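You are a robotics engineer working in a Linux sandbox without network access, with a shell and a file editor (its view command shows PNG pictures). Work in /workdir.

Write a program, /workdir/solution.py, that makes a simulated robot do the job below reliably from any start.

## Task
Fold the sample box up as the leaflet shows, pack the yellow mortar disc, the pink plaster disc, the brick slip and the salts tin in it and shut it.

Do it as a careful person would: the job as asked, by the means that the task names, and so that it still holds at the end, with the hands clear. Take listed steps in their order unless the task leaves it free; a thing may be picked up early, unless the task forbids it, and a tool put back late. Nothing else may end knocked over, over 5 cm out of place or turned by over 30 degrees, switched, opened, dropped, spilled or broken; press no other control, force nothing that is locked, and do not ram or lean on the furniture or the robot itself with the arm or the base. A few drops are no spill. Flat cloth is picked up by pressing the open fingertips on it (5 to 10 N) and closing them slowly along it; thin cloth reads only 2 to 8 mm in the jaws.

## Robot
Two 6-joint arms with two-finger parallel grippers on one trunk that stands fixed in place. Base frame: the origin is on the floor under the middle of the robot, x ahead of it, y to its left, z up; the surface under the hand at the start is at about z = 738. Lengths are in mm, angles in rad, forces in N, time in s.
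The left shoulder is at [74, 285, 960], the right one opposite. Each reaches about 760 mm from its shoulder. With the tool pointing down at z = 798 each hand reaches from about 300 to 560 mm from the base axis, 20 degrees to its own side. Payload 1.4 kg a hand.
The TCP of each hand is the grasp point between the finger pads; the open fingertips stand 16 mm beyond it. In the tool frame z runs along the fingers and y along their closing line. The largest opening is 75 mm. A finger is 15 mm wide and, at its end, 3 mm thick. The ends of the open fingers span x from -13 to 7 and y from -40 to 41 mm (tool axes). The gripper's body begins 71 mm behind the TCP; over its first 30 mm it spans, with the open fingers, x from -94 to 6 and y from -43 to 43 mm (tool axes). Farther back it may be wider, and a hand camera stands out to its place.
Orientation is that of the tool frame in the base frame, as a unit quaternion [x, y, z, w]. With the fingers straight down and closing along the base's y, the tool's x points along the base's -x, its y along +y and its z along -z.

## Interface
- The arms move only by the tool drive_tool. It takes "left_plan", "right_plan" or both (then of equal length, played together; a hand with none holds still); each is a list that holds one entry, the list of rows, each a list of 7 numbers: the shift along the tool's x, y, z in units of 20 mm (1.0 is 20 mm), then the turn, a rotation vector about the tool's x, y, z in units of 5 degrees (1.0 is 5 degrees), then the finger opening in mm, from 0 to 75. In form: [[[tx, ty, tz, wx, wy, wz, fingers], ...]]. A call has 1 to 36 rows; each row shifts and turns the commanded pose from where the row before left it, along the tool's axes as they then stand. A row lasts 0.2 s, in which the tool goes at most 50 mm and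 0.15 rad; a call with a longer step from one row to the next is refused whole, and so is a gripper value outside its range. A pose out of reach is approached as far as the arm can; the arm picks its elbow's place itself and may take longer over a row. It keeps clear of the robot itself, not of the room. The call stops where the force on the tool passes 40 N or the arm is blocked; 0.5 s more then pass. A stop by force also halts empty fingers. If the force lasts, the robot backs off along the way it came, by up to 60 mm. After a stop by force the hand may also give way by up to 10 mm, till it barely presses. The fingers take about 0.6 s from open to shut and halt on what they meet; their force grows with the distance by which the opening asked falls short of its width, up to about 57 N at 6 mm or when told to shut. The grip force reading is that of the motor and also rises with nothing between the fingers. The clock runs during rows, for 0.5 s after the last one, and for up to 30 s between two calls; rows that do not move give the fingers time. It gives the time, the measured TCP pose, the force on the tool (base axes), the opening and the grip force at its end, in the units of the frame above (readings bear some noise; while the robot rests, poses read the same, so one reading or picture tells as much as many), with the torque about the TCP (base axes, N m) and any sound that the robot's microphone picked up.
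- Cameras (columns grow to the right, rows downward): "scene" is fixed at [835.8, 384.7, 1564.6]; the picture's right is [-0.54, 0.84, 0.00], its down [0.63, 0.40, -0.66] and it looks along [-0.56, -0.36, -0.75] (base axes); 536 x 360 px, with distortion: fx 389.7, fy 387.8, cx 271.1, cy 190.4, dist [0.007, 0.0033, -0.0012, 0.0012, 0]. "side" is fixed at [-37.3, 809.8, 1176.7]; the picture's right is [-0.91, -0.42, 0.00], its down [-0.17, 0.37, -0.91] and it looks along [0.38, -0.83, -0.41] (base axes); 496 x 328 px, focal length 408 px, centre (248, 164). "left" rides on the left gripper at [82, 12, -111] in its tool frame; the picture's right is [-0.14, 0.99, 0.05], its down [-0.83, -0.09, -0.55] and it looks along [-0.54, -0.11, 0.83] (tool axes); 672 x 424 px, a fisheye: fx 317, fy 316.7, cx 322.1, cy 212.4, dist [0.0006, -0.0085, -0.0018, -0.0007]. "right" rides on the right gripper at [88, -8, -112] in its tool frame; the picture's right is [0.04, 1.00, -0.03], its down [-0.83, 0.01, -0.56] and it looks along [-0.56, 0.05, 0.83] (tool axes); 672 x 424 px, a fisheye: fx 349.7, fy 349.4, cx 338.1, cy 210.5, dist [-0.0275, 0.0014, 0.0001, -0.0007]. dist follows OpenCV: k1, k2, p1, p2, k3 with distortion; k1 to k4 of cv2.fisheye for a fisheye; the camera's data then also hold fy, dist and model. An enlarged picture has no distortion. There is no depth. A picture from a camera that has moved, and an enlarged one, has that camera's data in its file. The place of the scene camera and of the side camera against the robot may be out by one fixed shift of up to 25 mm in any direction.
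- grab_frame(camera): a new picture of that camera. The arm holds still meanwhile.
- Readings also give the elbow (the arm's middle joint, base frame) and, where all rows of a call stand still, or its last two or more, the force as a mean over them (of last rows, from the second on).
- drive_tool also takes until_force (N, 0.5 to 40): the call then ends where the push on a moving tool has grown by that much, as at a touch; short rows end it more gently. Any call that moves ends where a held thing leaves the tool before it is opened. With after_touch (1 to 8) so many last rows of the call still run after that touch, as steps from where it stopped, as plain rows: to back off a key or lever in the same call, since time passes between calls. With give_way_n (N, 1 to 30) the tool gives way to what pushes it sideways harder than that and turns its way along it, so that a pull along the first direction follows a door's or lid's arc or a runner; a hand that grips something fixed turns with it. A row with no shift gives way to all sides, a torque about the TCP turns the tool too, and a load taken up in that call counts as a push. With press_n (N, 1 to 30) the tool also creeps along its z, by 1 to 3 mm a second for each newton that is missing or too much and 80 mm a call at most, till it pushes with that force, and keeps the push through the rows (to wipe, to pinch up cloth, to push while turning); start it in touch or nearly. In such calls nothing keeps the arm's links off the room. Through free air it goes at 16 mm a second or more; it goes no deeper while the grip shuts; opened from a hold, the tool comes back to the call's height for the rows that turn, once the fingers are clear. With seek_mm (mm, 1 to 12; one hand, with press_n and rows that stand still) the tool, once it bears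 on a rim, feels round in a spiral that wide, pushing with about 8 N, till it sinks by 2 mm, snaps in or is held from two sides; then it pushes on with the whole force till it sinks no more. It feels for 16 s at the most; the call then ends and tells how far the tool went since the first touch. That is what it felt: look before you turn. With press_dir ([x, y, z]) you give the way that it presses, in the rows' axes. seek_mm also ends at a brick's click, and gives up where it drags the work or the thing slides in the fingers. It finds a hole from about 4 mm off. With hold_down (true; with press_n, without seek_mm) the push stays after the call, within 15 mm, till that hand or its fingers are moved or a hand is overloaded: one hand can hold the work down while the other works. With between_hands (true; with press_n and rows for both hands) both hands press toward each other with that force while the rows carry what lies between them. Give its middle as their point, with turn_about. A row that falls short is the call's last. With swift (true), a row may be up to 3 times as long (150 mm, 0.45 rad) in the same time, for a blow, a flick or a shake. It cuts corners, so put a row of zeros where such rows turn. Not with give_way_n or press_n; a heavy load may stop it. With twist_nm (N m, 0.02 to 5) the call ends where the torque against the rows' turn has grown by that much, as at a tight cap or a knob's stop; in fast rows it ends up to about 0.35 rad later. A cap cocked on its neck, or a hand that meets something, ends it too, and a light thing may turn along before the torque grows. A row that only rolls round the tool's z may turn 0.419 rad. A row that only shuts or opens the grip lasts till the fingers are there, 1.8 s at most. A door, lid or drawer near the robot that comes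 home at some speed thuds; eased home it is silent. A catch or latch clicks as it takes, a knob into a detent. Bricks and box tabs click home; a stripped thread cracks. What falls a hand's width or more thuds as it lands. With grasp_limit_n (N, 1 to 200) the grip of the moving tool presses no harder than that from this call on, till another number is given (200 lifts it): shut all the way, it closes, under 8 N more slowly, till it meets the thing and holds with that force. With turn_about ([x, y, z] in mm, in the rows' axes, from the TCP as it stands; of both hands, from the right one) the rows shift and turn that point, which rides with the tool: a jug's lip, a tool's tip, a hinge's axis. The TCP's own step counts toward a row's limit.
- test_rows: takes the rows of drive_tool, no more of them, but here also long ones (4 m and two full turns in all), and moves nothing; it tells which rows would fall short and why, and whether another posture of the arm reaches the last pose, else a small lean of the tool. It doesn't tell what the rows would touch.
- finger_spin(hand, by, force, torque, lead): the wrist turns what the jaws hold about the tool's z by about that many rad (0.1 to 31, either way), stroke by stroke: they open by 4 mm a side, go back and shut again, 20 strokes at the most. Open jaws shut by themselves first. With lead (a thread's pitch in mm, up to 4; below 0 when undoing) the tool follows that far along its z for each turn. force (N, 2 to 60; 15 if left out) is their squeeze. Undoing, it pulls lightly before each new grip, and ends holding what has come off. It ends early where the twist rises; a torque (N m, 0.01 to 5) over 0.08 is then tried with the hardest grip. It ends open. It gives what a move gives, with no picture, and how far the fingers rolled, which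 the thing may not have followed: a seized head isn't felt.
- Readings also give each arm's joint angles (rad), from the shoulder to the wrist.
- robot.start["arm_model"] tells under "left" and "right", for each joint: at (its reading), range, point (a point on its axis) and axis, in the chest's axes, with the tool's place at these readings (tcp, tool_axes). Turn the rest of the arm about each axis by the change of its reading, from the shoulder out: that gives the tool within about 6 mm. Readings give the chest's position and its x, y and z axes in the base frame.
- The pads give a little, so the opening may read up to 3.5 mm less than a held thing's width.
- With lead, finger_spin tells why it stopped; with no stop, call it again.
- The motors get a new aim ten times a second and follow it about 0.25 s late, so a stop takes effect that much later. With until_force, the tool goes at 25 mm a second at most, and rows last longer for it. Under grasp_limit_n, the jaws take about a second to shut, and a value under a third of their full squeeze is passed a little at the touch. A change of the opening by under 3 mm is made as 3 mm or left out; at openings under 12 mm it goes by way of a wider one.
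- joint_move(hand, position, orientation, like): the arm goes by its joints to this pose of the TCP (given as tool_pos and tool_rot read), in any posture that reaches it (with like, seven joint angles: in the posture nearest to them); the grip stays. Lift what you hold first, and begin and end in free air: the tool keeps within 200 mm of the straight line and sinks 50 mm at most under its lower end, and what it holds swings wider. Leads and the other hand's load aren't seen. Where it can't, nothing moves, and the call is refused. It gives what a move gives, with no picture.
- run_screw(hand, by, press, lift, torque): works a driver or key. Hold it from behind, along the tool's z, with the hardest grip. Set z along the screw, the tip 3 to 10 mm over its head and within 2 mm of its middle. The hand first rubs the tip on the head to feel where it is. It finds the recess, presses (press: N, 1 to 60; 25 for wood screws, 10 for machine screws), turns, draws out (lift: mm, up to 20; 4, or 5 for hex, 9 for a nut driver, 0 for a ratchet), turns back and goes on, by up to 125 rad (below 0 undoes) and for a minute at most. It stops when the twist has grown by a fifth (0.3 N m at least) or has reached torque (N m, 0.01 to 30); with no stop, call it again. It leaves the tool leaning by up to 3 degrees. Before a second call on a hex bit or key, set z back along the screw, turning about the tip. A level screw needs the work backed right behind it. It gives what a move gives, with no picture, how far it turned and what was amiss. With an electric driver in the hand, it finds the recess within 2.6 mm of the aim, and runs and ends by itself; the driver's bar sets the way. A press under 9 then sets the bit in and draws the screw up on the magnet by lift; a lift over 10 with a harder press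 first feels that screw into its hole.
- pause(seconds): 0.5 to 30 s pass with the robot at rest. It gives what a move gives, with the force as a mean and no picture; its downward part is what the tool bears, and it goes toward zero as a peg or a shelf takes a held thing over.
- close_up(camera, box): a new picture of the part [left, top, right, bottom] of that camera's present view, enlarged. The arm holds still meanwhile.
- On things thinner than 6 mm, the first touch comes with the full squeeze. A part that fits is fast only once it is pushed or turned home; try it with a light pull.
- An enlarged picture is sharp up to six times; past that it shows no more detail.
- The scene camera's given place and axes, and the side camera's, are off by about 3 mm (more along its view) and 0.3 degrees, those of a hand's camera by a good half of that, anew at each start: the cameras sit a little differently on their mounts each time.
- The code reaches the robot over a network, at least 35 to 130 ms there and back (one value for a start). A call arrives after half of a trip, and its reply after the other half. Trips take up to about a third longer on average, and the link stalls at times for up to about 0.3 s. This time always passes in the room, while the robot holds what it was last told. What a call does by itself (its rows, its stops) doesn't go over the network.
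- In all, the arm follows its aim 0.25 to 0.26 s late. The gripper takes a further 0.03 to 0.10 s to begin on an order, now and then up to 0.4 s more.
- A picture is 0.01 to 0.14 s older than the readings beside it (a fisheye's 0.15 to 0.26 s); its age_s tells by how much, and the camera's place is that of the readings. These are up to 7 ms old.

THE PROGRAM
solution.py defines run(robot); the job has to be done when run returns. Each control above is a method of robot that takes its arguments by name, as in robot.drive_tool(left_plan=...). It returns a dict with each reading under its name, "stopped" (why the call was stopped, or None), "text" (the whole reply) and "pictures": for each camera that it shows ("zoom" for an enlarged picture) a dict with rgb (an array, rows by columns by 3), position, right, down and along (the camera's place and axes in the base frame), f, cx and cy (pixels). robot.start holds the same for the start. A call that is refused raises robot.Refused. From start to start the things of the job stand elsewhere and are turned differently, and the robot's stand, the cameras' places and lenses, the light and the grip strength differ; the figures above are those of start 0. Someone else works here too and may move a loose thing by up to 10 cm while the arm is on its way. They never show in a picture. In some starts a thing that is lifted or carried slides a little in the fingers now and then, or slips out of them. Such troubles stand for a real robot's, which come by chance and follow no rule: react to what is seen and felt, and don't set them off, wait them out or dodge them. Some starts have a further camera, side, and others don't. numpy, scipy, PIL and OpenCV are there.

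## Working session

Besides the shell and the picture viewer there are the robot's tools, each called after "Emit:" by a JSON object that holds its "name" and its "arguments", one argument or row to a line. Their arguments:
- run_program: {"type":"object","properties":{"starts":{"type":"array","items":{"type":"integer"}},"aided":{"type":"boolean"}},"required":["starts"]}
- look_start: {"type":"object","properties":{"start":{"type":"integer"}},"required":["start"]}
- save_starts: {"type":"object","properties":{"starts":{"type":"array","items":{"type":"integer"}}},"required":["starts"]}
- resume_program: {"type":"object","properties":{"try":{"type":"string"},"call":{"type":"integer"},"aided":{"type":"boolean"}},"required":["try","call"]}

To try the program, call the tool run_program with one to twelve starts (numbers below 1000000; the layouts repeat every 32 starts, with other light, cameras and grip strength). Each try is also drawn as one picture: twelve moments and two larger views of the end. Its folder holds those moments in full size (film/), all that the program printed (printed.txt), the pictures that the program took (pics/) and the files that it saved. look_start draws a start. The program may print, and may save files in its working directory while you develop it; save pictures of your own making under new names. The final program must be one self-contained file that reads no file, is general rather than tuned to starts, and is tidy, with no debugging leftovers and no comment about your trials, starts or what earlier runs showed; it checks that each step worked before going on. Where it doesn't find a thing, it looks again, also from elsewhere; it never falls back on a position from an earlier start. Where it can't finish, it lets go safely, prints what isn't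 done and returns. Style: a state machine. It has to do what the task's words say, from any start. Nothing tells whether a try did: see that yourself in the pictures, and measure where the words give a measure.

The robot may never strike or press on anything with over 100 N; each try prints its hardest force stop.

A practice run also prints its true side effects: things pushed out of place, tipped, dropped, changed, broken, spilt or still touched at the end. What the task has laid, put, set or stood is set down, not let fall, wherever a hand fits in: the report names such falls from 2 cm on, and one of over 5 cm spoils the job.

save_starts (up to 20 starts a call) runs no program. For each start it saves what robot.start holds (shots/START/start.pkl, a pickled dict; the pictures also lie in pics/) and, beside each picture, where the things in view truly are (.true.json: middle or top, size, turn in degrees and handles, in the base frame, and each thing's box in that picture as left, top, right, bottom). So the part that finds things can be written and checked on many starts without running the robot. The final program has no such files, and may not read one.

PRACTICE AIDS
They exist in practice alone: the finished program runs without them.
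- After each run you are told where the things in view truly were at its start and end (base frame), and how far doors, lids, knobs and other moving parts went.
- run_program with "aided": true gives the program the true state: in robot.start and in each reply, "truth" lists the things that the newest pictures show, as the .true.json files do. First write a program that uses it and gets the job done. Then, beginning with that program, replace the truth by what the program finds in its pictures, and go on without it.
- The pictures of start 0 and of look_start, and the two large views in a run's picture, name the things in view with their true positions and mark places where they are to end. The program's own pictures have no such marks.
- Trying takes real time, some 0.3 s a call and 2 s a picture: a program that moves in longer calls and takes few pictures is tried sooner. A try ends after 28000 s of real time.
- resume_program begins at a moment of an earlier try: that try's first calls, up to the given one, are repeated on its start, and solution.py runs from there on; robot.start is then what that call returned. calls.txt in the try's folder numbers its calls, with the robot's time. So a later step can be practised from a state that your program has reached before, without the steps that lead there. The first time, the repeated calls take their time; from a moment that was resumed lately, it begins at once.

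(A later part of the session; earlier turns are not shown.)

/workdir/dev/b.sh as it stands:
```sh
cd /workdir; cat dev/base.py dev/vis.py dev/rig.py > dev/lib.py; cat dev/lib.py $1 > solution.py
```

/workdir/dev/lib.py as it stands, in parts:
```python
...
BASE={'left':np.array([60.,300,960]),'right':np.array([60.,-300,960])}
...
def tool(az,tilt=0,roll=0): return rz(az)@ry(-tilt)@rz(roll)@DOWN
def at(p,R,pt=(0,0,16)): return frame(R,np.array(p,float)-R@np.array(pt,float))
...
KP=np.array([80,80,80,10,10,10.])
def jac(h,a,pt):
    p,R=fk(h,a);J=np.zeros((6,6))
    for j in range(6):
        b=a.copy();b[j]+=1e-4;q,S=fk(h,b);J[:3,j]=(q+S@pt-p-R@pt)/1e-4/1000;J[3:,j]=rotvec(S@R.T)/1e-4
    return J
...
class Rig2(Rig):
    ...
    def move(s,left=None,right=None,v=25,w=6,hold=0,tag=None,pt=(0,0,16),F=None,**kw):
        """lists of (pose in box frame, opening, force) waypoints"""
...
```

```bash
cd /workdir && python3 - <<'E'
import sys,glob; sys.path.insert(0,'/workdir/dev')
from lib import *
np.set_printoptions(precision=2)
for f in ('008','012'):
    for h,c,a,F,T,d,n in pickle.load(open(glob.glob(f'runs/{f}*/log.pkl')[0],'rb')):
        e=a-c
        if abs(e).max()>.025:
            J=jac(h,a,np.zeros(3));t=J.T@np.r_[F,T]
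            print(n,h[0],'Ke',e*KP,'tau',t,F,T)
E
```

```text
30 l Ke [ 0.26 -2.43 -1.5  -0.27  0.05 -0.06] tau [ 0.63 -2.78 -1.57 -0.46  0.2   0.02] [0.2, 1.6, 7.9] [0.08, 0.03, 0.05]
31 l Ke [ 0.32 -3.08 -1.87 -0.49  0.01 -0.06] tau [ 0.62 -4.06 -2.48 -0.77  0.16  0.02] [0.5, 1.4, 11.3] [0.12, 0.08, 0.05]
34 r Ke [-2.17 -0.   -0.3   0.06 -0.8  -0.24] tau [-2.21 -0.91 -0.78 -0.32 -0.89 -0.31] [2.6, -4.7, 1.4] [-0.15, -0.14, 0.1]
35 r Ke [-3.73  0.01 -0.09  0.04 -1.49 -0.39] tau [-3.64 -0.54 -0.08  0.21 -1.61 -0.37] [1.6, -8.6, 1.6] [-0.36, -0.13, 0.04]
36 r Ke [-3.73  0.78  0.21 -0.04 -1.54 -0.45] tau [-3.34  0.61  0.6   0.25 -1.6  -0.48] [0.9, -8.4, -0.9] [-0.25, -0.08, 0.13]
37 r Ke [-3.76  1.25  0.64 -0.13 -1.61 -0.44] tau [-4.59 -0.52 -2.66 -2.4  -1.89 -0.51] [12.0, -6.5, -3.3] [-0.22, -0.08, 0.1]
38 r Ke [-4.08  1.39  1.07 -0.05 -1.57 -0.41] tau [-4.05  0.45 -0.15 -0.46 -1.86 -0.52] [3.7, -8.8, -1.9] [-0.26, -0.17, 0.08]
39 r Ke [-3.79  1.19  1.07 -0.04 -1.57 -0.39] tau [-3.61  0.69  0.38 -0.06 -1.82 -0.49] [1.9, -8.5, -1.7] [-0.35, -0.18, 0.08]
29 l Ke [-0.05 -2.58 -1.04 -0.28  0.01 -0.04] tau [ 0.09 -2.46 -1.66 -0.59 -0.05 -0.07] [0.2, -0.1, 6.8] [0.03, 0.02, 0.08]
30 l Ke [ 0.05 -3.69  0.63  0.13 -0.02  0.  ] tau [ 0.23 -2.63  0.48  0.81 -0.02  0.  ] [-5.9, 4.3, 11.1] [0.04, -0.09, -0.03]
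31 l Ke [ 0.2  -4.14  0.43  0.53 -0.03  0.02] tau [ 0.13 -2.79  0.87  1.33 -0.01 -0.05] [-7.2, 4.7, 12.6] [0.21, 0.04, -0.01]
32 l Ke [ 0.37 -4.39  0.78  0.52 -0.07  0.  ] tau [-0.12 -2.65  0.66  1.19 -0.15 -0.09] [-6.6, 3.6, 11.3] [0.17, 0.09, -0.01]
37 l Ke [-0.3  -3.85 -2.36 -0.49 -0.21 -0.05] tau [-0.5  -3.73 -1.95 -0.42 -0.55 -0.02] [-1.5, -0.4, 9.9] [-0.03, -0.06, -0.03]
43 r Ke [ 0.66 -2.95  0.56  0.28 -0.07  0.09] tau [ 0.31 -1.13  0.99  1.15 -0.14  0.21] [-4.2, -3.5, 6.8] [0.04, -0.13, -0.05]
```

```bash
cd /workdir && cat > dev/e.py <<'E'
def main(robot):
    g=Rig2(robot,'cal0')
    pl=np.array([-50,-40,0]);pr=np.array([50,-380,0])
    for RL,RR in ((tool(-60,0),tool(-15,0)),(tool(-60,35),tool(-15,40)),(tool(-60,30,-90),tool(20,30,-60))):
        g.move((at(pl+[0,0,50],RL),0),(at(pr+[0,0,50],RR),0))
        g.move(at(pl+[0,0,1],RL),at(pr+[0,0,-2],RR),v=10)
        for F in ((0,0,-8),(0,0,-16),(0,0,-24),(5,0,-20),(-5,0,-20),(0,5,-20),(0,-5,-20),(0,0,-12)):
            g.move(at(pl+[0,0,1],RL),at(pr+[0,0,-2],RR),F=F,hold=2)
        g.move(at(pl+[0,0,50],RL),at(pr+[0,0,50],RR))
E
sh dev/b.sh dev/e.py
```

```text
(no output)
```

Emit:
{"name": "resume_program", "arguments": {
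  "try": "007_start0",
  "call": 26,
  "aided": true
}}

```text
start 0: the program ran to its end; ended at 34 s after 0 calls; force stops 0; side effects: none; picture: runs/013_start0/film.png
truly, at the start (base frame, mm): sample box middle [411.0, 42.0, 740.0], turned 15.0 degrees; yellow mortar disc middle [455.0, -254.0, 747.0], turned 60.0 degrees; sample box inside top [411.0, 44.0, 741.0], turned 15.0 degrees; pink plaster disc middle [247.0, -174.0, 747.0], turned -177.0 degrees; brick slip middle [371.0, -262.0, 747.0], turned 89.0 degrees; salts tin middle [307.0, -386.0, 748.0], turned 97.0 degrees; sample box left side middle [290.0, 10.0, 740.0], turned to 0.0 degrees (shut 90.0, open 0.0); sample box left back ear middle [261.0, 122.0, 740.0], turned to 0.0 degrees (shut 90.0, open 0.0); sample box left front ear middle [319.0, -101.0, 740.0], turned to -0.0 degrees (shut 90.0, open 0.0); sample box back wall middle [381.0, 156.0, 740.0], turned to -0.0 degrees (shut 90.0, open 0.0); sample box front wall middle [441.0, -71.0, 740.0], turned to -0.0 degrees (shut 90.0, open 0.0); sample box left lid wing middle [241.0, 239.0, 740.0], turned to 0.0 degrees (shut 90.0, open 0.0); sample box wall top middle [449.0, -102.0, 740.0], turned to -0.0 degrees (shut 90.0, open 0.0); sample box inner wall middle [457.0, -132.0, 740.0], turned to -0.0 degrees (shut 90.0, open 0.0); sample box lid middle [353.0, 264.0, 740.0], turned to 0.0 degrees (shut 90.0, open 0.0); sample box right side middle [533.0, 74.0, 740.0], turned to 0.0 degrees (shut 90.0, open 0.0)
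truly, at the end (base frame, mm): sample box middle [411.0, 42.0, 740.0], turned 15.0 degrees; yellow mortar disc middle [455.0, -254.0, 747.0], turned 60.0 degrees; sample box inside top [411.0, 44.0, 741.0], turned 15.0 degrees; pink plaster disc middle [247.0, -174.0, 747.0], turned -177.0 degrees; brick slip middle [371.0, -262.0, 747.0], turned 89.0 degrees; salts tin middle [307.0, -386.0, 748.0], turned 97.0 degrees; sample box back wall middle [381.0, 156.0, 740.0], turned to -0.0 degrees (shut 90.0, open 0.0); sample box wall top middle [449.0, -102.0, 740.0], turned to -0.0 degrees (shut 90.0, open 0.0); sample box front wall middle [441.0, -71.0, 740.0], turned to -0.0 degrees (shut 90.0, open 0.0); sample box inner wall middle [457.0, -132.0, 740.0], turned to -0.0 degrees (shut 90.0, open 0.0); sample box right back ear middle [503.0, 186.0, 740.0], turned to 0.0 degrees (shut 90.0, open 0.0); sample box lid middle [353.0, 264.0, 740.0], turned to 0.0 degrees (shut 90.0, open 0.0); sample box right front ear middle [562.0, -38.0, 740.0], turned to -0.0 degrees (shut 90.0, open 0.0); sample box left back ear middle [261.0, 122.0, 740.0], turned to 0.0 degrees (shut 90.0, open 0.0); sample box left front ear middle [319.0, -101.0, 740.0], turned to -0.0 degrees (shut 90.0, open 0.0); sample box right side middle [533.0, 74.0, 740.0], turned to 0.0 degrees (shut 90.0, open 0.0)
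truly, parts that move: sample box left side turns from 90 (shut) to 0 (open) degrees: 0 at the start, 0 to 0 on the way, 0 at the end; sample box left back ear turns from 90 (shut) to 0 (open) degrees: 0 at the start, 0 to 0 on the way, 0 at the end; sample box left front ear turns from 90 (shut) to 0 (open) degrees: -0 at the start, -0 to -0 on the way, -0 at the end; sample box back wall turns from 90 (shut) to 0 (open) degrees: -0 at the start, -0 to -0 on the way, -0 at the end; sample box front wall turns from 90 (shut) to 0 (open) degrees: -0 at the start, -0 to -0 on the way, -0 at the end; sample box left lid wing turns from 90 (shut) to 0 (open) degrees: 0 at the start, 0 to 0 on the way, 0 at the end; sample box wall top turns from 90 (shut) to 0 (open) degrees: -0 at the start, -0 to -0 on the way, -0 at the end; sample box inner wall turns from 90 (shut) to 0 (open) degrees: -0 at the start, -0 to -0 on the way, -0 at the end
ERR unreachable right [  50. -380.   50.] [ -2.   81.1 -76.6  86.1   2.1   1.1] -0.14692577295544765
```

```bash
cd /workdir && python3 - <<'E'
import sys,glob; sys.path.insert(0,'/workdir/dev')
from lib import *
np.set_printoptions(precision=2)
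L=[l for l in pickle.load(open(glob.glob(f'runs/013*/log.pkl')[0],'rb')) if abs(l[2]-l[1]).max()>.03]
for h in BASE:
    e=np.array([l[2]-l[1] for l in L if l[0]==h]);t=np.array([jac(h,l[2],np.zeros(3)).T@np.r_[l[3],l[4]] for l in L if l[0]==h])
    print(h,[(np.polyfit(e[:,j],t[:,j],1),round(float(np.corrcoef(e[:,j],t[:,j])[0,1]),2)) for j in range(6)])
    print([l[3] for l in L if l[0]==h][:16])
    print((e*KP)[:16,1:4].T); print(t[:16,1:4].T)
E
```

```text
Traceback (most recent call last):
  File "<stdin>", line 7, in <module>
IndexError: too many indices for array: array is 1-dimensional, but 2 were indexed
```

```bash
cd /workdir; ls; ls dev; wc -l dev/*.py; cat dev/b.sh; cat dev/base.py
```

```text
dev
pics
runs
shots
solution.py
start0
b.sh
base.py
cam.py
ck_cal0.pkl
ck_s1.pkl
e.py
e1.py
e2.py
e3.py
lib.py
m.png
m2.png
m3.png
mont.py
rig.py
summ.py
vis.py
   81 dev/base.py
   26 dev/cam.py
    9 dev/e.py
   19 dev/e1.py
   19 dev/e2.py
   11 dev/e3.py
  306 dev/lib.py
   10 dev/mont.py
  131 dev/rig.py
   11 dev/summ.py
   94 dev/vis.py
  717 total
cd /workdir; cat dev/base.py dev/vis.py dev/rig.py > dev/lib.py; cat dev/lib.py $1 > solution.py
import pickle, time, os
import numpy as np, cv2
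from scipy.spatial.transform import Rotation as Rot

def rx(a): return Rot.from_rotvec([np.radians(a),0,0]).as_matrix()
def ry(a): return Rot.from_rotvec([0,np.radians(a),0]).as_matrix()
def rz(a): return Rot.from_rotvec([0,0,np.radians(a)]).as_matrix()
def unit(v): v=np.asarray(v,float); return v/np.linalg.norm(v)
def rotvec(R): return Rot.from_matrix(R).as_rotvec()
def rotmat(v): return Rot.from_rotvec(v).as_matrix()
DOWN=np.diag([-1.,1,-1])
T0=np.array([[0,0,1.],[0,1,0],[-1,0,0]])
BASE={'left':np.array([60.,300,960]),'right':np.array([60.,-300,960])}
LO=np.array([-2.58,-1.536,0.035-np.pi/2,-1.536,-1.536,-2.059]);HI=np.array([2.58,2.059,3.054-np.pi/2,1.536,1.536,2.059])
def canon(side,q):
    s=1 if side=='right' else -1
    return np.array([s*q[0],q[1],q[3]-np.pi/2,q[4],-s*(q[5]-np.pi/2),s*q[6]])
def fk(side,a,links=False):
    d=np.degrees(a);R=rz(d[0]);p=BASE[side]+R@[20,0,0];L=[p]
    R=R@ry(d[1]);p=p+R@[0,0,264];L.append(p)
    R=R@ry(d[2]);p=p+R@[245,0,60];L.append(p)
    R=R@ry(d[3]);p=p+R@[74,0,0];L.append(p)
    R=R@rz(d[4])@rx(d[5]);p=p+R@[166.3,0,-44]
    return (p,R@T0,L) if links else (p,R@T0)
def ik(side,p,R):
    """joint angles and margin (rad, <0 when out of reach)"""
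    w=p-R@[44,0,166.3]-BASE[side];a1=np.arctan2(w[1],w[0])
    c,s=np.cos(a1),np.sin(a1)
    M=np.array([[c,s,0],[-s,c,0],[0,0,1]])@R@T0.T
    a5=np.arcsin(np.clip(M[1,0],-1,1));ph=np.arctan2(-M[2,0],M[0,0]);a6=np.arctan2(-M[1,2],M[1,1])
    if ph<-2: ph+=2*np.pi
    r=np.hypot(w[0],w[1])-20-74*np.cos(ph);z=w[2]+74*np.sin(ph)
    l1,l2=264,np.hypot(245,60);d=np.hypot(r,z)
    ce=(d*d-l1*l1-l2*l2)/(2*l1*l2);e=np.arccos(np.clip(ce,-1,1))
    a2=np.arctan2(r,z)-np.arctan2(l2*np.sin(e),l1+l2*np.cos(e));a3=e-np.arctan2(245,60)
    a=np.array([a1,a2,a3,ph-a2-a3,a5,a6])
    m=min((a-LO).min(),(HI-a).min(),(l1+l2-d)/100)
    return a,m
def project(p,X):
    X=np.asarray(X,float)
    R=np.array([p['right'],p['down'],p['along']]); c=(X-np.array(p['position']))@R.T
    fx=p['f'];fy=p.get('fy',fx); m=p.get('model')
    if m=='fisheye':
        r=np.hypot(c[...,0],c[...,1]);th=np.arctan2(r,c[...,2]);k=p['dist']
        td=th*(1+k[0]*th**2+k[1]*th**4+k[2]*th**6+k[3]*th**8); s=td/np.maximum(r,1e-9)
        x=c[...,0]*s;y=c[...,1]*s
    else:
        z=np.maximum(c[...,2],1e-6);x=c[...,0]/z;y=c[...,1]/z
        if m=='radial':
            k1,k2,p1,p2,k3=p['dist'];r2=x*x+y*y;g=1+k1*r2+k2*r2**2+k3*r2**3
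            x,y=x*g+2*p1*x*y+p2*(r2+2*x*x),y*g+p1*(r2+2*y*y)+2*p2*x*y
    return np.stack([fx*x+p['cx'],fy*y+p['cy']],-1)

class Rig:
    def __init__(s,robot):
        s.r=robot;s.last=robot.start;s.log=[]
        s.cmd={h:s.pose(h) for h in BASE};s.grip={h:float(min(75,max(0,s.last[h+'_opening']))) for h in BASE}
        s.cams=dict(robot.start['pictures'])
    def pose(s,h): return np.array(s.last[h+'_tool_pos']),Rot.from_quat(s.last[h+'_tool_rot']).as_matrix()
    def zoom(s,cam,X,size):
        if cam not in s.cams: s.cams[cam]=s.r.grab_frame(camera=cam)['pictures'][cam]
        p=s.cams[cam];u,v=project(p,X);d=np.dot(np.array(X)-p['position'],p['along']);h=size/2*p['f']/d
        H,W=p['rgb'].shape[:2]
        return s.r.close_up(camera=cam,box=[int(max(0,u-1.5*h)),int(max(0,v-h)),int(min(W,u+1.5*h)),int(min(H,v+h))])
    def rows(s,start,poses):
        p,R=start;out=[]
        for q,S,g in poses:
            out.append([*(R.T@(q-p)/20),*(np.degrees(rotvec(R.T@S))/5),g]);p,R=q,S
        return [[float(x) for x in r] for r in out]
    def go(s,h,p,R=None,g=None,v=30,w=0.12,hold=0,frm=None,**kw):
        p0,R0=frm or s.cmd[h];p=np.array(p,float);R=R0 if R is None else R;g=s.grip[h] if g is None else g
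        rv=rotvec(R0.T@R);n=int(max(1,np.ceil(np.linalg.norm(p-p0)/v),np.ceil(np.linalg.norm(rv)/w)))
        P=[(p0+(p-p0)*i/n,R0@rotmat(rv*i/n),g) for i in range(1,n+1)]+[(p,R,g)]*hold
        rows=s.rows((p0,R0),P)
        for i in range(0,len(rows),36):
            s.last=s.r.drive_tool(**{h+'_plan':[rows[i:i+36]]},**kw)
            if s.last['stopped']: print('STOPPED',s.last['stopped']);break
        s.cmd[h]=(p,R);s.grip[h]=g
        q,S=s.pose(h)
        print(h,'t',s.last['clock'],'goal',p.round(1),'err',(q-p).round(1),np.degrees(rotvec(S@R.T)).round(1),'F',s.last[h+'_wrist_force'],'o',s.last[h+'_opening'])
        return s.last
```

```bash
cd /workdir; cat dev/vis.py; cat dev/rig.py; cat dev/cam.py; cat dev/e.py
```

```text
from scipy.ndimage import map_coordinates
from scipy.optimize import least_squares
def frame(R=np.eye(3),p=(0,0,0)):
    T=np.eye(4);T[:3,:3]=R;T[:3,3]=p;return T
def apply(T,X): return np.asarray(X,float)@T[:3,:3].T+T[:3,3]
inv=np.linalg.inv
def panels(W,D,H):
    a,b=W/2,D/2;P={}
    def sym(pts): return pts+[(-x,y) for x,y in pts[::-1]]
    P['floor']=(None,None,None,sym([(a,-b),(a,b)]),[])
    f=b+H;i=f+7;e=i+H-2.4;t=0.6*(a-8);tw=0.09*W;L=f+D-11;w=H-7.3
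    P['front']=('floor',(0,-b),(-1,0),sym([(a,-b),(a+1,-f)]),[0,2])
    P['top']=('front',(0,-f),(-1,0),sym([(a-3,-f),(a-3.5,-i)]),[0,2])
    P['inner']=('top',(0,-i),(-1,0),sym([(a-3.5,-i),(a-6.5,-e),(t+tw+1,-e),(t+tw-1,-e-3),(t-tw+1,-e-3),(t-tw-1,-e)]),range(11))
    P['back']=('floor',(0,b),(1,0),sym([(a,b),(a,f)]),[0,2])
    P['lid']=('back',(0,f),(1,0),sym([(a-4,f),(a-4,L)]),[])
    P['flap']=('lid',(0,L),(1,0),sym([(a-9,L),(a-21,L+w+1)]),[0,1,2])
    fe=b-3.5+0.27*W+8;be=b+H+2.5 if H<52 else b+54.5
    for n,s in (('L',-1),('R',1)):
        m=lambda pts:[(s*x,y) for x,y in pts]
        P['side'+n]=('floor',(s*a,0),(0,-s),m([(a,3.5-b),(a+H,3.5-b),(a+H,b-3.5),(a,b-3.5)]),[1])
        for k,d,l in (('fear',-1,fe),('bear',1,be)):
            P[k+n]=('side'+n,(0,d*(b-3.5)),(d,0),m([(a+3,d*(b-3.5)),(a+3,d*l),(a+H-11.5,d*l),(a+H-1.5,d*(l-20)),(a+H-1.5,d*(b-3.5))]),[0,1,2,3])
        P['wing'+n]=('lid',(s*(a-5),0),(0,-s),m([(a-5,f+5),(a-5+.2*w,f+6.5),(a-5+.43*w,f+13),(a-5+.6*w,f+23),(a-5+.8*w,f+37),(a-5+w,f+54),(a-5+w,L-23),(a-5,L-5.5)]),range(7))
    return P
def links(P,ang):
    T={}
    for n,(par,pv,ax,_,_) in P.items():
        if par is None: T[n]=np.eye(4);continue
        R=rotmat(np.radians(ang.get(n,0))*np.array([*ax,0.]));c=np.array([*pv,0.])
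        T[n]=T[par]@frame(R,c-R@c)
    return T
def cam_frame(p): return frame(np.array([p['right'],p['down'],p['along']]).T,p['position'])
def with_frame(p,T):
    q=dict(p);q['right'],q['down'],q['along']=T[:3,:3].T;q['position']=T[:3,3];return q
def edge_points(P,T,eye,names=None,step=6):
    X=[];O=[];N=[]
    for n,(par,pv,ax,poly,free) in P.items():
        if names is not None and n not in names: continue
        poly=np.array(poly);e=apply(inv(T[n]),eye);z=1.5*np.sign(e[2])
        area=np.sum(poly[:,0]*np.roll(poly[:,1],-1)-poly[:,1]*np.roll(poly[:,0],-1))
        for k in free:
            A,B=poly[k],poly[(k+1)%len(poly)];l=np.linalg.norm(B-A);m=int(l/step)
            o=np.array([(B-A)[1],-(B-A)[0]])/l*np.sign(area)
            for j in range(m):
                q=A+(B-A)*(j+.5)/m;X.append(apply(T[n],[*q,z]));O.append(np.stack([T[n][:3,:3]@[*o,0],T[n][:3,:3]@[*(B-A)/l,0]]));N.append(n)
    X=np.array(X);O=np.array(O);N=np.array(N);vis=np.ones(len(X),bool)
    for n,(par,pv,ax,poly,free) in P.items():
        Ti=inv(T[n]);e=apply(Ti,eye);Y=apply(Ti,X)
        cr=(Y[:,2]*e[2]<0)&(np.abs(Y[:,2])>1.6)
        for k in np.nonzero(cr&vis)[0]:
            q=Y[k]+(e-Y[k])*Y[k,2]/(Y[k,2]-e[2])
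            if cv2.pointPolygonTest(np.array(poly,np.float32),(float(q[0]),float(q[1])),True)>-3: vis[k]=False
    return X[vis],O[vis],N[vis]
def match_edges(p,X,O,rng):
    if 'lb' not in p: p['lb']=cv2.GaussianBlur(p['rgb'][...,2].astype(np.float32),(0,0),0.7)
    B=p['lb'];h,w=B.shape
    u=project(p,X);t=project(p,X+O[:,1]*.5)-u;t/=np.linalg.norm(t,axis=1,keepdims=True)+1e-9
    n=np.stack([t[:,1],-t[:,0]],1);n*=np.sign(np.sum(n*(project(p,X+O[:,0]*.5)-u),1))[:,None]
    s=np.arange(-rng-2,rng+2.01,.5);Q=u[:,None]+s[None,:,None]*n[:,None]
    I=map_coordinates(B,[Q[...,1],Q[...,0]],order=1,mode='nearest')
    white=np.percentile(B,90)
    G=(I[:,2:-6]-I[:,6:-2]);G=G*(I[:,:-8]>.5*white);ss=s[4:-4]
    k=np.argmax(G*np.exp(-.5*(ss/rng)**2),1);r=np.arange(len(u));k=np.clip(k,1,len(ss)-2)
    g0,g1,g2=G[r,k-1],G[r,k],G[r,k+1];d=ss[k]+.5*np.clip(.5*(g0-g2)/np.minimum(g0-2*g1+g2,-1e-6),-1,1)
    m=u+d[:,None]*n
    c=(X-p['position']);cs=c@p['along']/np.linalg.norm(c,axis=1)
    inside=(u[:,0]>4)&(u[:,0]<w-5)&(u[:,1]>4)&(u[:,1]<h-5)&(cs>.52)
    if 'dark' not in p:
        p['dark']=cv2.dilate(cv2.morphologyEx((p['rgb'].max(2)<.36*white).astype(np.uint8),cv2.MORPH_OPEN,np.ones((7,7))),np.ones((9,9)))
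    mi=np.clip(m,0,[w-1,h-1]).astype(int);inside&=p['dark'][mi[:,1],mi[:,0]]==0
    return m,n,inside&(g1>.1*white),inside
def fit_cam(p,Tb,P,ang={},names=None,pivot=None,ranges=(30,20,12,8,5,3,3),prior=(8,4)):
    """true camera frame given the box frame"""
    T={n:Tb@t for n,t in links(P,ang).items()};C0=cam_frame(p);x=np.zeros(6)
    pv=C0[:3,3] if pivot is None else np.array(pivot)
    def corr(x): R=rotmat(np.radians(x[3:]));return frame(R,pv-R@pv+x[:3])
    match_edges(p,np.zeros((1,3)),np.ones((1,2,3)),3)
    for rng in ranges:
        q=with_frame(p,corr(x)@C0);X,O,N=edge_points(P,T,q['position'],names)
        m,n,ok,ins=match_edges(q,X,O,rng)
        f=lambda x:np.r_[np.sum((project(with_frame(p,corr(x)@C0),X[ok])-m[ok])*n[ok],1),x[:3]/prior[0],x[3:]/prior[1]]
        x=least_squares(f,x,loss='cauchy',f_scale=max(.7,rng/5)).x
    r=f(x)[:-6]
    return x,corr(x),(int((abs(r)<1).sum()),int(ins.sum()),round(float(np.median(abs(r))),2) if len(r) else 9)
def draw(p,Tb,P,ang={},col=(0,255,0),im=None):
    im=p['rgb'].copy() if im is None else im
    for n,t in links(P,ang).items():
        poly=np.array(P[n][3]);poly=np.vstack([poly,poly[:1]]);pts=np.vstack([np.linspace(A,B,8) for A,B in zip(poly[:-1],poly[1:])])
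        X=apply(Tb@t,np.c_[pts,np.full(len(pts),1.5)])
        cv2.polylines(im,[np.clip(project(p,X)*16,-1e6,1e6).astype(np.int32)],False,col,1,cv2.LINE_AA,4)
    return im
NAMES={'left side':'sideL','right side':'sideR','left front ear':'fearL','right front ear':'fearR','left back ear':'bearL','right back ear':'bearR','front wall':'front','wall top':'top','inner wall':'inner','back wall':'back','lid':'lid','lid flap':'flap','left lid wing':'wingL','right lid wing':'wingR'}
def true_angles(tr): return {NAMES[t['name'][11:]]:t['now'] for t in tr if t['name'][11:] in NAMES}
np.set_printoptions(precision=1,suppress=True,linewidth=200)
SLACK=np.radians([0.24,0.66,0.48,0.5,0.5,0.42])
def tool(az,tilt=0,roll=0): return rz(az)@ry(-tilt)@rz(roll)@DOWN
def at(p,R,pt=(0,0,16)): return frame(R,np.array(p,float)-R@np.array(pt,float))
def lerp(A,B,t,pt=(0,0,16)):
    R=A[:3,:3]@rotmat(rotvec(A[:3,:3].T@B[:3,:3])*t);return at(apply(A,pt)*(1-t)+apply(B,pt)*t,R,pt)
KP=np.array([80,80,80,10,10,10.])
def jac(h,a,pt):
    p,R=fk(h,a);J=np.zeros((6,6))
    for j in range(6):
        b=a.copy();b[j]+=1e-4;q,S=fk(h,b);J[:3,j]=(q+S@pt-p-R@pt)/1e-4/1000;J[3:,j]=rotvec(S@R.T)/1e-4
    return J
LOG=[]
class Arm:
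    def __init__(s,h,r):
        s.h=h;s.x=np.zeros(12);s.E=np.eye(4);s.read(r);s.sync();s.g=float(np.clip(r[h+'_opening'],0,75))
    def read(s,r):
        s.T=frame(Rot.from_quat(r[s.h+'_tool_rot']).as_matrix(),r[s.h+'_tool_pos']);s.a=ik(s.h,s.T[:3,3],s.T[:3,:3])[0]
    def sync(s): s.cmd=s.T.copy();s.aim=s.a.copy();s.dir=np.zeros(6);s.F=np.zeros(3);s.bias=np.zeros(6)
    def model(s,a,x=None):
        x=s.x if x is None else x
        p,R=fk(s.h,a+np.radians(x[:6]));return frame(R,p+R@x[6:9]+x[9:12])
    def true(s,a=None): return s.E@s.model(s.a if a is None else a)
    def joints(s,T):
        T=inv(s.E)@T;R=T[:3,:3];a,m=ik(s.h,T[:3,3]-R@s.x[6:9]-s.x[9:12],R);a=a-np.radians(s.x[:6])
        return a,min(m+.1 if m>0 else m,(a-LO).min(),(HI-a).min())
class Rig2(Rig):
    def __init__(s,robot,load=None):
        s.r=robot;s.last=robot.start;s.cams=dict(robot.start['pictures']);s.n=0;s.ang={}
        if load: s.__dict__.update(pickle.load(open('/workdir/dev/ck_'+load+'.pkl','rb')))
        else: s.arm={h:Arm(h,s.last) for h in BASE}
        if load:
            A={}
            for h,d in s.arm.items(): A[h]=Arm(h,s.last);A[h].__dict__.update(d)
            s.arm=A
        s.truth()
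    def save(s,name):
        s.call('pause',seconds=0.5)
        d={k:v for k,v in s.__dict__.items() if k!='r'};d['arm']={h:a.__dict__ for h,a in s.arm.items()}
        pickle.dump(d,open('/workdir/dev/ck_'+name+'.pkl','wb'));print('saved',name,'call',s.n)
    def call(s,name,**kw):
        r=getattr(s.r,name)(**kw);s.n+=1
        if 'clock' in r and 'left_tool_pos' in r:
            s.last=r
            for a in s.arm.values(): a.read(r)
        s.truth(r);return r
    def truth(s,r=None):
        tr=(r or s.last).get('truth',[]);s.ang.update(true_angles(tr));s.seen=true_angles(tr)
        s.things={**getattr(s,'things',{}),**{t['name']:t for t in tr}}
        for t in tr:
            if t['name']=='sample box':
                s.Tt=frame(rz(t['yaw']),t['centre']);s.tilt=t['tilt']
                if not hasattr(s,'P'):
                    s.W,s.D=t['size'][:2];u=s.things['sample box front wall'];s.H=2*np.linalg.norm(np.subtract(u['centre'],u['pivot']));s.P=panels(s.W,s.D,s.H);s.B=s.Tt.copy()
    def zoom(s,cam,X,size):
        X=apply(s.B,X)
        if cam in BASE or cam not in s.cams: s.cams[cam]=s.call('grab_frame',camera=cam)['pictures'][cam]
        p=s.cams[cam];u,v=project(p,X);d=np.linalg.norm(np.array(X)-p['position']);h=max(25,size/2*p['f']/d)
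        H,W=p['rgb'].shape[:2]
        try: return s.call('close_up',camera=cam,box=[int(max(0,u-1.5*h)),int(max(0,v-h)),int(min(W,u+1.5*h)),int(min(H,v+h))])
        except s.r.Refused as e: print(e)
    def move(s,left=None,right=None,v=25,w=6,hold=0,tag=None,pt=(0,0,16),F=None,**kw):
        """lists of (pose in box frame, opening, force) waypoints"""
        W={h:[(x+(None,))[:3] if isinstance(x,tuple) else (x,None,None) for x in (p if isinstance(p,list) else [p])] for h,p in (('left',left),('right',right)) if p is not None}
        cur={h:s.arm[h].true(s.arm[h].aim) for h in W};path={h:[] for h in W};G={h:s.arm[h].g for h in W};Fc={h:getattr(s.arm[h],'F',np.zeros(3)) for h in W}
        for k in range(max(len(x) for x in W.values())):
            wp={h:W[h][min(k,len(W[h])-1)] for h in W}
            goal={h:s.B@wp[h][0] for h in W}
            Fg={h:s.B[:3,:3]@np.array(wp[h][2] if wp[h][2] is not None else (0,0,0) if F is None else F.get(h,(0,0,0)) if isinstance(F,dict) else F,float) for h in W}
            n=int(max(max(1,np.ceil(np.linalg.norm(goal[h][:3,3]-cur[h][:3,3])/v-.05),np.ceil(np.linalg.norm(goal[h][:3,3]-cur[h][:3,3])/38+np.linalg.norm(Fg[h]-Fc[h])/4),np.ceil(np.degrees(np.linalg.norm(rotvec(cur[h][:3,:3].T@goal[h][:3,:3])))/w+np.linalg.norm(Fg[h]-Fc[h])/4-.05)) for h in W))
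            for h in W:
                G[h]=G[h] if wp[h][1] is None else wp[h][1]
                path[h]+=[(lerp(cur[h],goal[h],(i+1)/n,pt),G[h],Fc[h]+(Fg[h]-Fc[h])*(i+1)/n) for i in range(n)]
            cur=goal;Fc=Fg
        rows={};st={}
        for h in W:
            A=s.arm[h];rows[h]=[];cmd,aim,d=A.cmd,A.aim,A.dir;st[h]=[]
            for T,g,F1 in path[h]+path[h][-1:]*hold:
                a,m=A.joints(T)
                if m<0.015: raise RuntimeError(f'unreachable {h} {apply(inv(s.B)@T,(0,0,16))} {np.degrees(a)} {m}')
                d=np.clip(d+(a-aim)/np.radians(.12),-1,1);aim=a
                p,R=fk(h,a+d*SLACK+A.bias+(jac(h,a,np.array(pt,float))[:3].T@F1/KP if F1.any() else 0));N=frame(R,p);M=inv(cmd)@N;cmd=N
                rows[h].append([float(x) for x in (*M[:3,3]/20,*np.degrees(rotvec(M[:3,:3]))/5,g)]);st[h].append((cmd,aim,d,g,F1))
        n=len(rows[h])
        for i in range(0,n,36):
            r=s.call('drive_tool',**{h+'_plan':[rows[h][i:i+36]] for h in W},**kw)
            for h in W: A=s.arm[h];A.cmd,A.aim,A.dir,A.g,A.F=st[h][min(n,i+36)-1]
            for h in W: LOG.append((h,ik(h,s.arm[h].cmd[:3,3],s.arm[h].cmd[:3,:3])[0],s.arm[h].a,r[h+'_wrist_force'],r[h+'_torque'],s.arm[h].dir,s.n))
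            extra=[k for k in r if k not in s.r.start and 'mean' not in k and 'allow' not in k]
            if extra: print({k:r[k] for k in extra})
            if any('reach' in k for k in extra): raise RuntimeError('reach')
            if r['stopped']:
                print('STOPPED',r['stopped'])
                for h in W: s.arm[h].sync()
                break
        if tag is not None: s.show(tag,W,pt)
    def pos(s,h,pt=(0,0,16)): return apply(inv(s.B)@s.arm[h].true(),pt)
    def aimed(s,h): return inv(s.B)@s.arm[h].true(s.arm[h].aim)
    def show(s,tag,hands=(),pt=(0,0,16)):
        o=f'{s.n} {tag}:'
        for h in hands:
            p=s.pos(h,pt);o+=f" {h[0]}{p} e{p-apply(s.aimed(h),pt)} F{(s.B[:3,:3].T@s.last[h+'_wrist_force']).round().astype(int)}"
        M=inv(s.B)@s.Tt
        if np.abs(M[:3,3]).max()>1 or abs(M[1,0])>.01 or s.tilt: o+=f' box{M[:3,3].round().astype(int)} {np.degrees(np.arctan2(M[1,0],M[0,0])):.0f}/{s.tilt}'
        prev=getattr(s,'shown',{});o+=' '+' '.join(f'{k}={v:.0f}' for k,v in s.ang.items() if abs(v-prev.get(k,0))>=1);s.shown=dict(s.ang)
        import re;print(re.sub(r'\[ +','[',re.sub(' +',' ',o)))
    def look(s,h,fix=True):
        s.call('pause',seconds=0.5);p=s.call('grab_frame',camera=h)['pictures'][h];A=s.arm[h]
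        C=A.true()@inv(A.T)@cam_frame(p);s.B=s.Tt.copy()
        x,E,q=fit_cam(with_frame(p,C),s.B,s.P,s.ang,pivot=A.true()[:3,3],**(dict(ranges=(10,6,3,3),prior=(1,.2)) if fix else {}))
        T=E@A.true()
        if fix: A.E=E@A.E;print('look',h,x,q)
        return T
    def calibrate(s):
        D={h:[] for h in BASE}
        V={'left':[([0,120,130],tool(-40,15)),([0,100,100],tool(-60,45,-80)),([0,100,100],tool(-60,45,80)),([-20,100,100],tool(-90,40,0)),([20,100,100],tool(-20,40,0))],
           'right':[([-10,-140,130],tool(30,15)),([0,-140,100],tool(40,45,70)),([0,-140,100],tool(60,45,-90)),([-20,-140,100],tool(80,40,0)),([20,-140,100],tool(10,40,0))]}
        for l,r in zip(V['left'],V['right']):
            s.move(at(*l),at(*r),v=35)
            for h in BASE: T=s.look(h,False);D[h].append((s.arm[h].a,T))
        for h,A in s.arm.items():
            def f(x):
                o=[]
                for a,T in D[h]: M=A.model(a,x);o+=[M[:3,3]-T[:3,3],3*np.degrees(rotvec(M[:3,:3]@T[:3,:3].T))]
                return np.r_[np.concatenate(o),x/[1,1,1,3,3,3,2,2,2,4,4,4]]
            r=least_squares(f,np.zeros(12));A.x=r.x;print(h,r.x,np.sqrt((r.fun[:-12].reshape(-1,6)**2).mean(0)))

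def run(robot):
    try: main(robot)
    except RuntimeError as e: print('ERR',e)
    finally: pickle.dump(LOG,open('log.pkl','wb'))
import numpy as np, cv2, json, glob, pickle
def project(p,X):
    X=np.asarray(X,float)
    R=np.array([p['right'],p['down'],p['along']]); c=(X-np.array(p['position']))@R.T
    fx=p['f'];fy=p.get('fy',fx); m=p.get('model')
    if m=='fisheye':
        r=np.hypot(c[...,0],c[...,1]);th=np.arctan2(r,c[...,2]);k=p['dist']
        td=th*(1+k[0]*th**2+k[1]*th**4+k[2]*th**6+k[3]*th**8); s=td/np.maximum(r,1e-9)
        x=c[...,0]*s;y=c[...,1]*s; ok=th<1.25
    else:
        z=np.maximum(c[...,2],1e-6);x=c[...,0]/z;y=c[...,1]/z; ok=(c[...,2]>0)&(x*x+y*y<2)
        if m=='radial':
            k1,k2,p1,p2,k3=p['dist'];r2=x*x+y*y;g=1+k1*r2+k2*r2**2+k3*r2**3
            x,y=x*g+2*p1*x*y+p2*(r2+2*x*x),y*g+p1*(r2+2*y*y)+2*p2*x*y
    return np.stack([np.where(ok,fx*x+p['cx'],-99),np.where(ok,fy*y+p['cy'],-99)],-1)
def truth(s):
    th={}
    for f in glob.glob(f'/workdir/shots/{s}/pics/*.true.json'):
        for t in json.load(open(f))['things']: th[t['name']]=t
    return th
def start(s): return pickle.load(open(f'/workdir/shots/{s}/start.pkl','rb'))
def top(p,z,x0=0,x1=1000,y0=-600,y1=800,res=3):
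    xs=np.arange(x1,x0,-res);ys=np.arange(y1,y0,-res)
    X,Y=np.meshgrid(xs,ys,indexing='ij')
    uv=project(p,np.stack([X,Y,np.full(X.shape,z)],-1)).astype(np.float32)
    return cv2.remap(p['rgb'],uv[...,0],uv[...,1],cv2.INTER_LINEAR)
def main(robot):
    g=Rig2(robot,'cal0')
    pl=np.array([-50,-40,0]);pr=np.array([50,-380,0])
    for RL,RR in ((tool(-60,0),tool(-15,0)),(tool(-60,35),tool(-15,40)),(tool(-60,30,-90),tool(20,30,-60))):
        g.move((at(pl+[0,0,50],RL),0),(at(pr+[0,0,50],RR),0))
        g.move(at(pl+[0,0,1],RL),at(pr+[0,0,-2],RR),v=10)
        for F in ((0,0,-8),(0,0,-16),(0,0,-24),(5,0,-20),(-5,0,-20),(0,5,-20),(0,-5,-20),(0,0,-12)):
            g.move(at(pl+[0,0,1],RL),at(pr+[0,0,-2],RR),F=F,hold=2)
        g.move(at(pl+[0,0,50],RL),at(pr+[0,0,50],RR))
```

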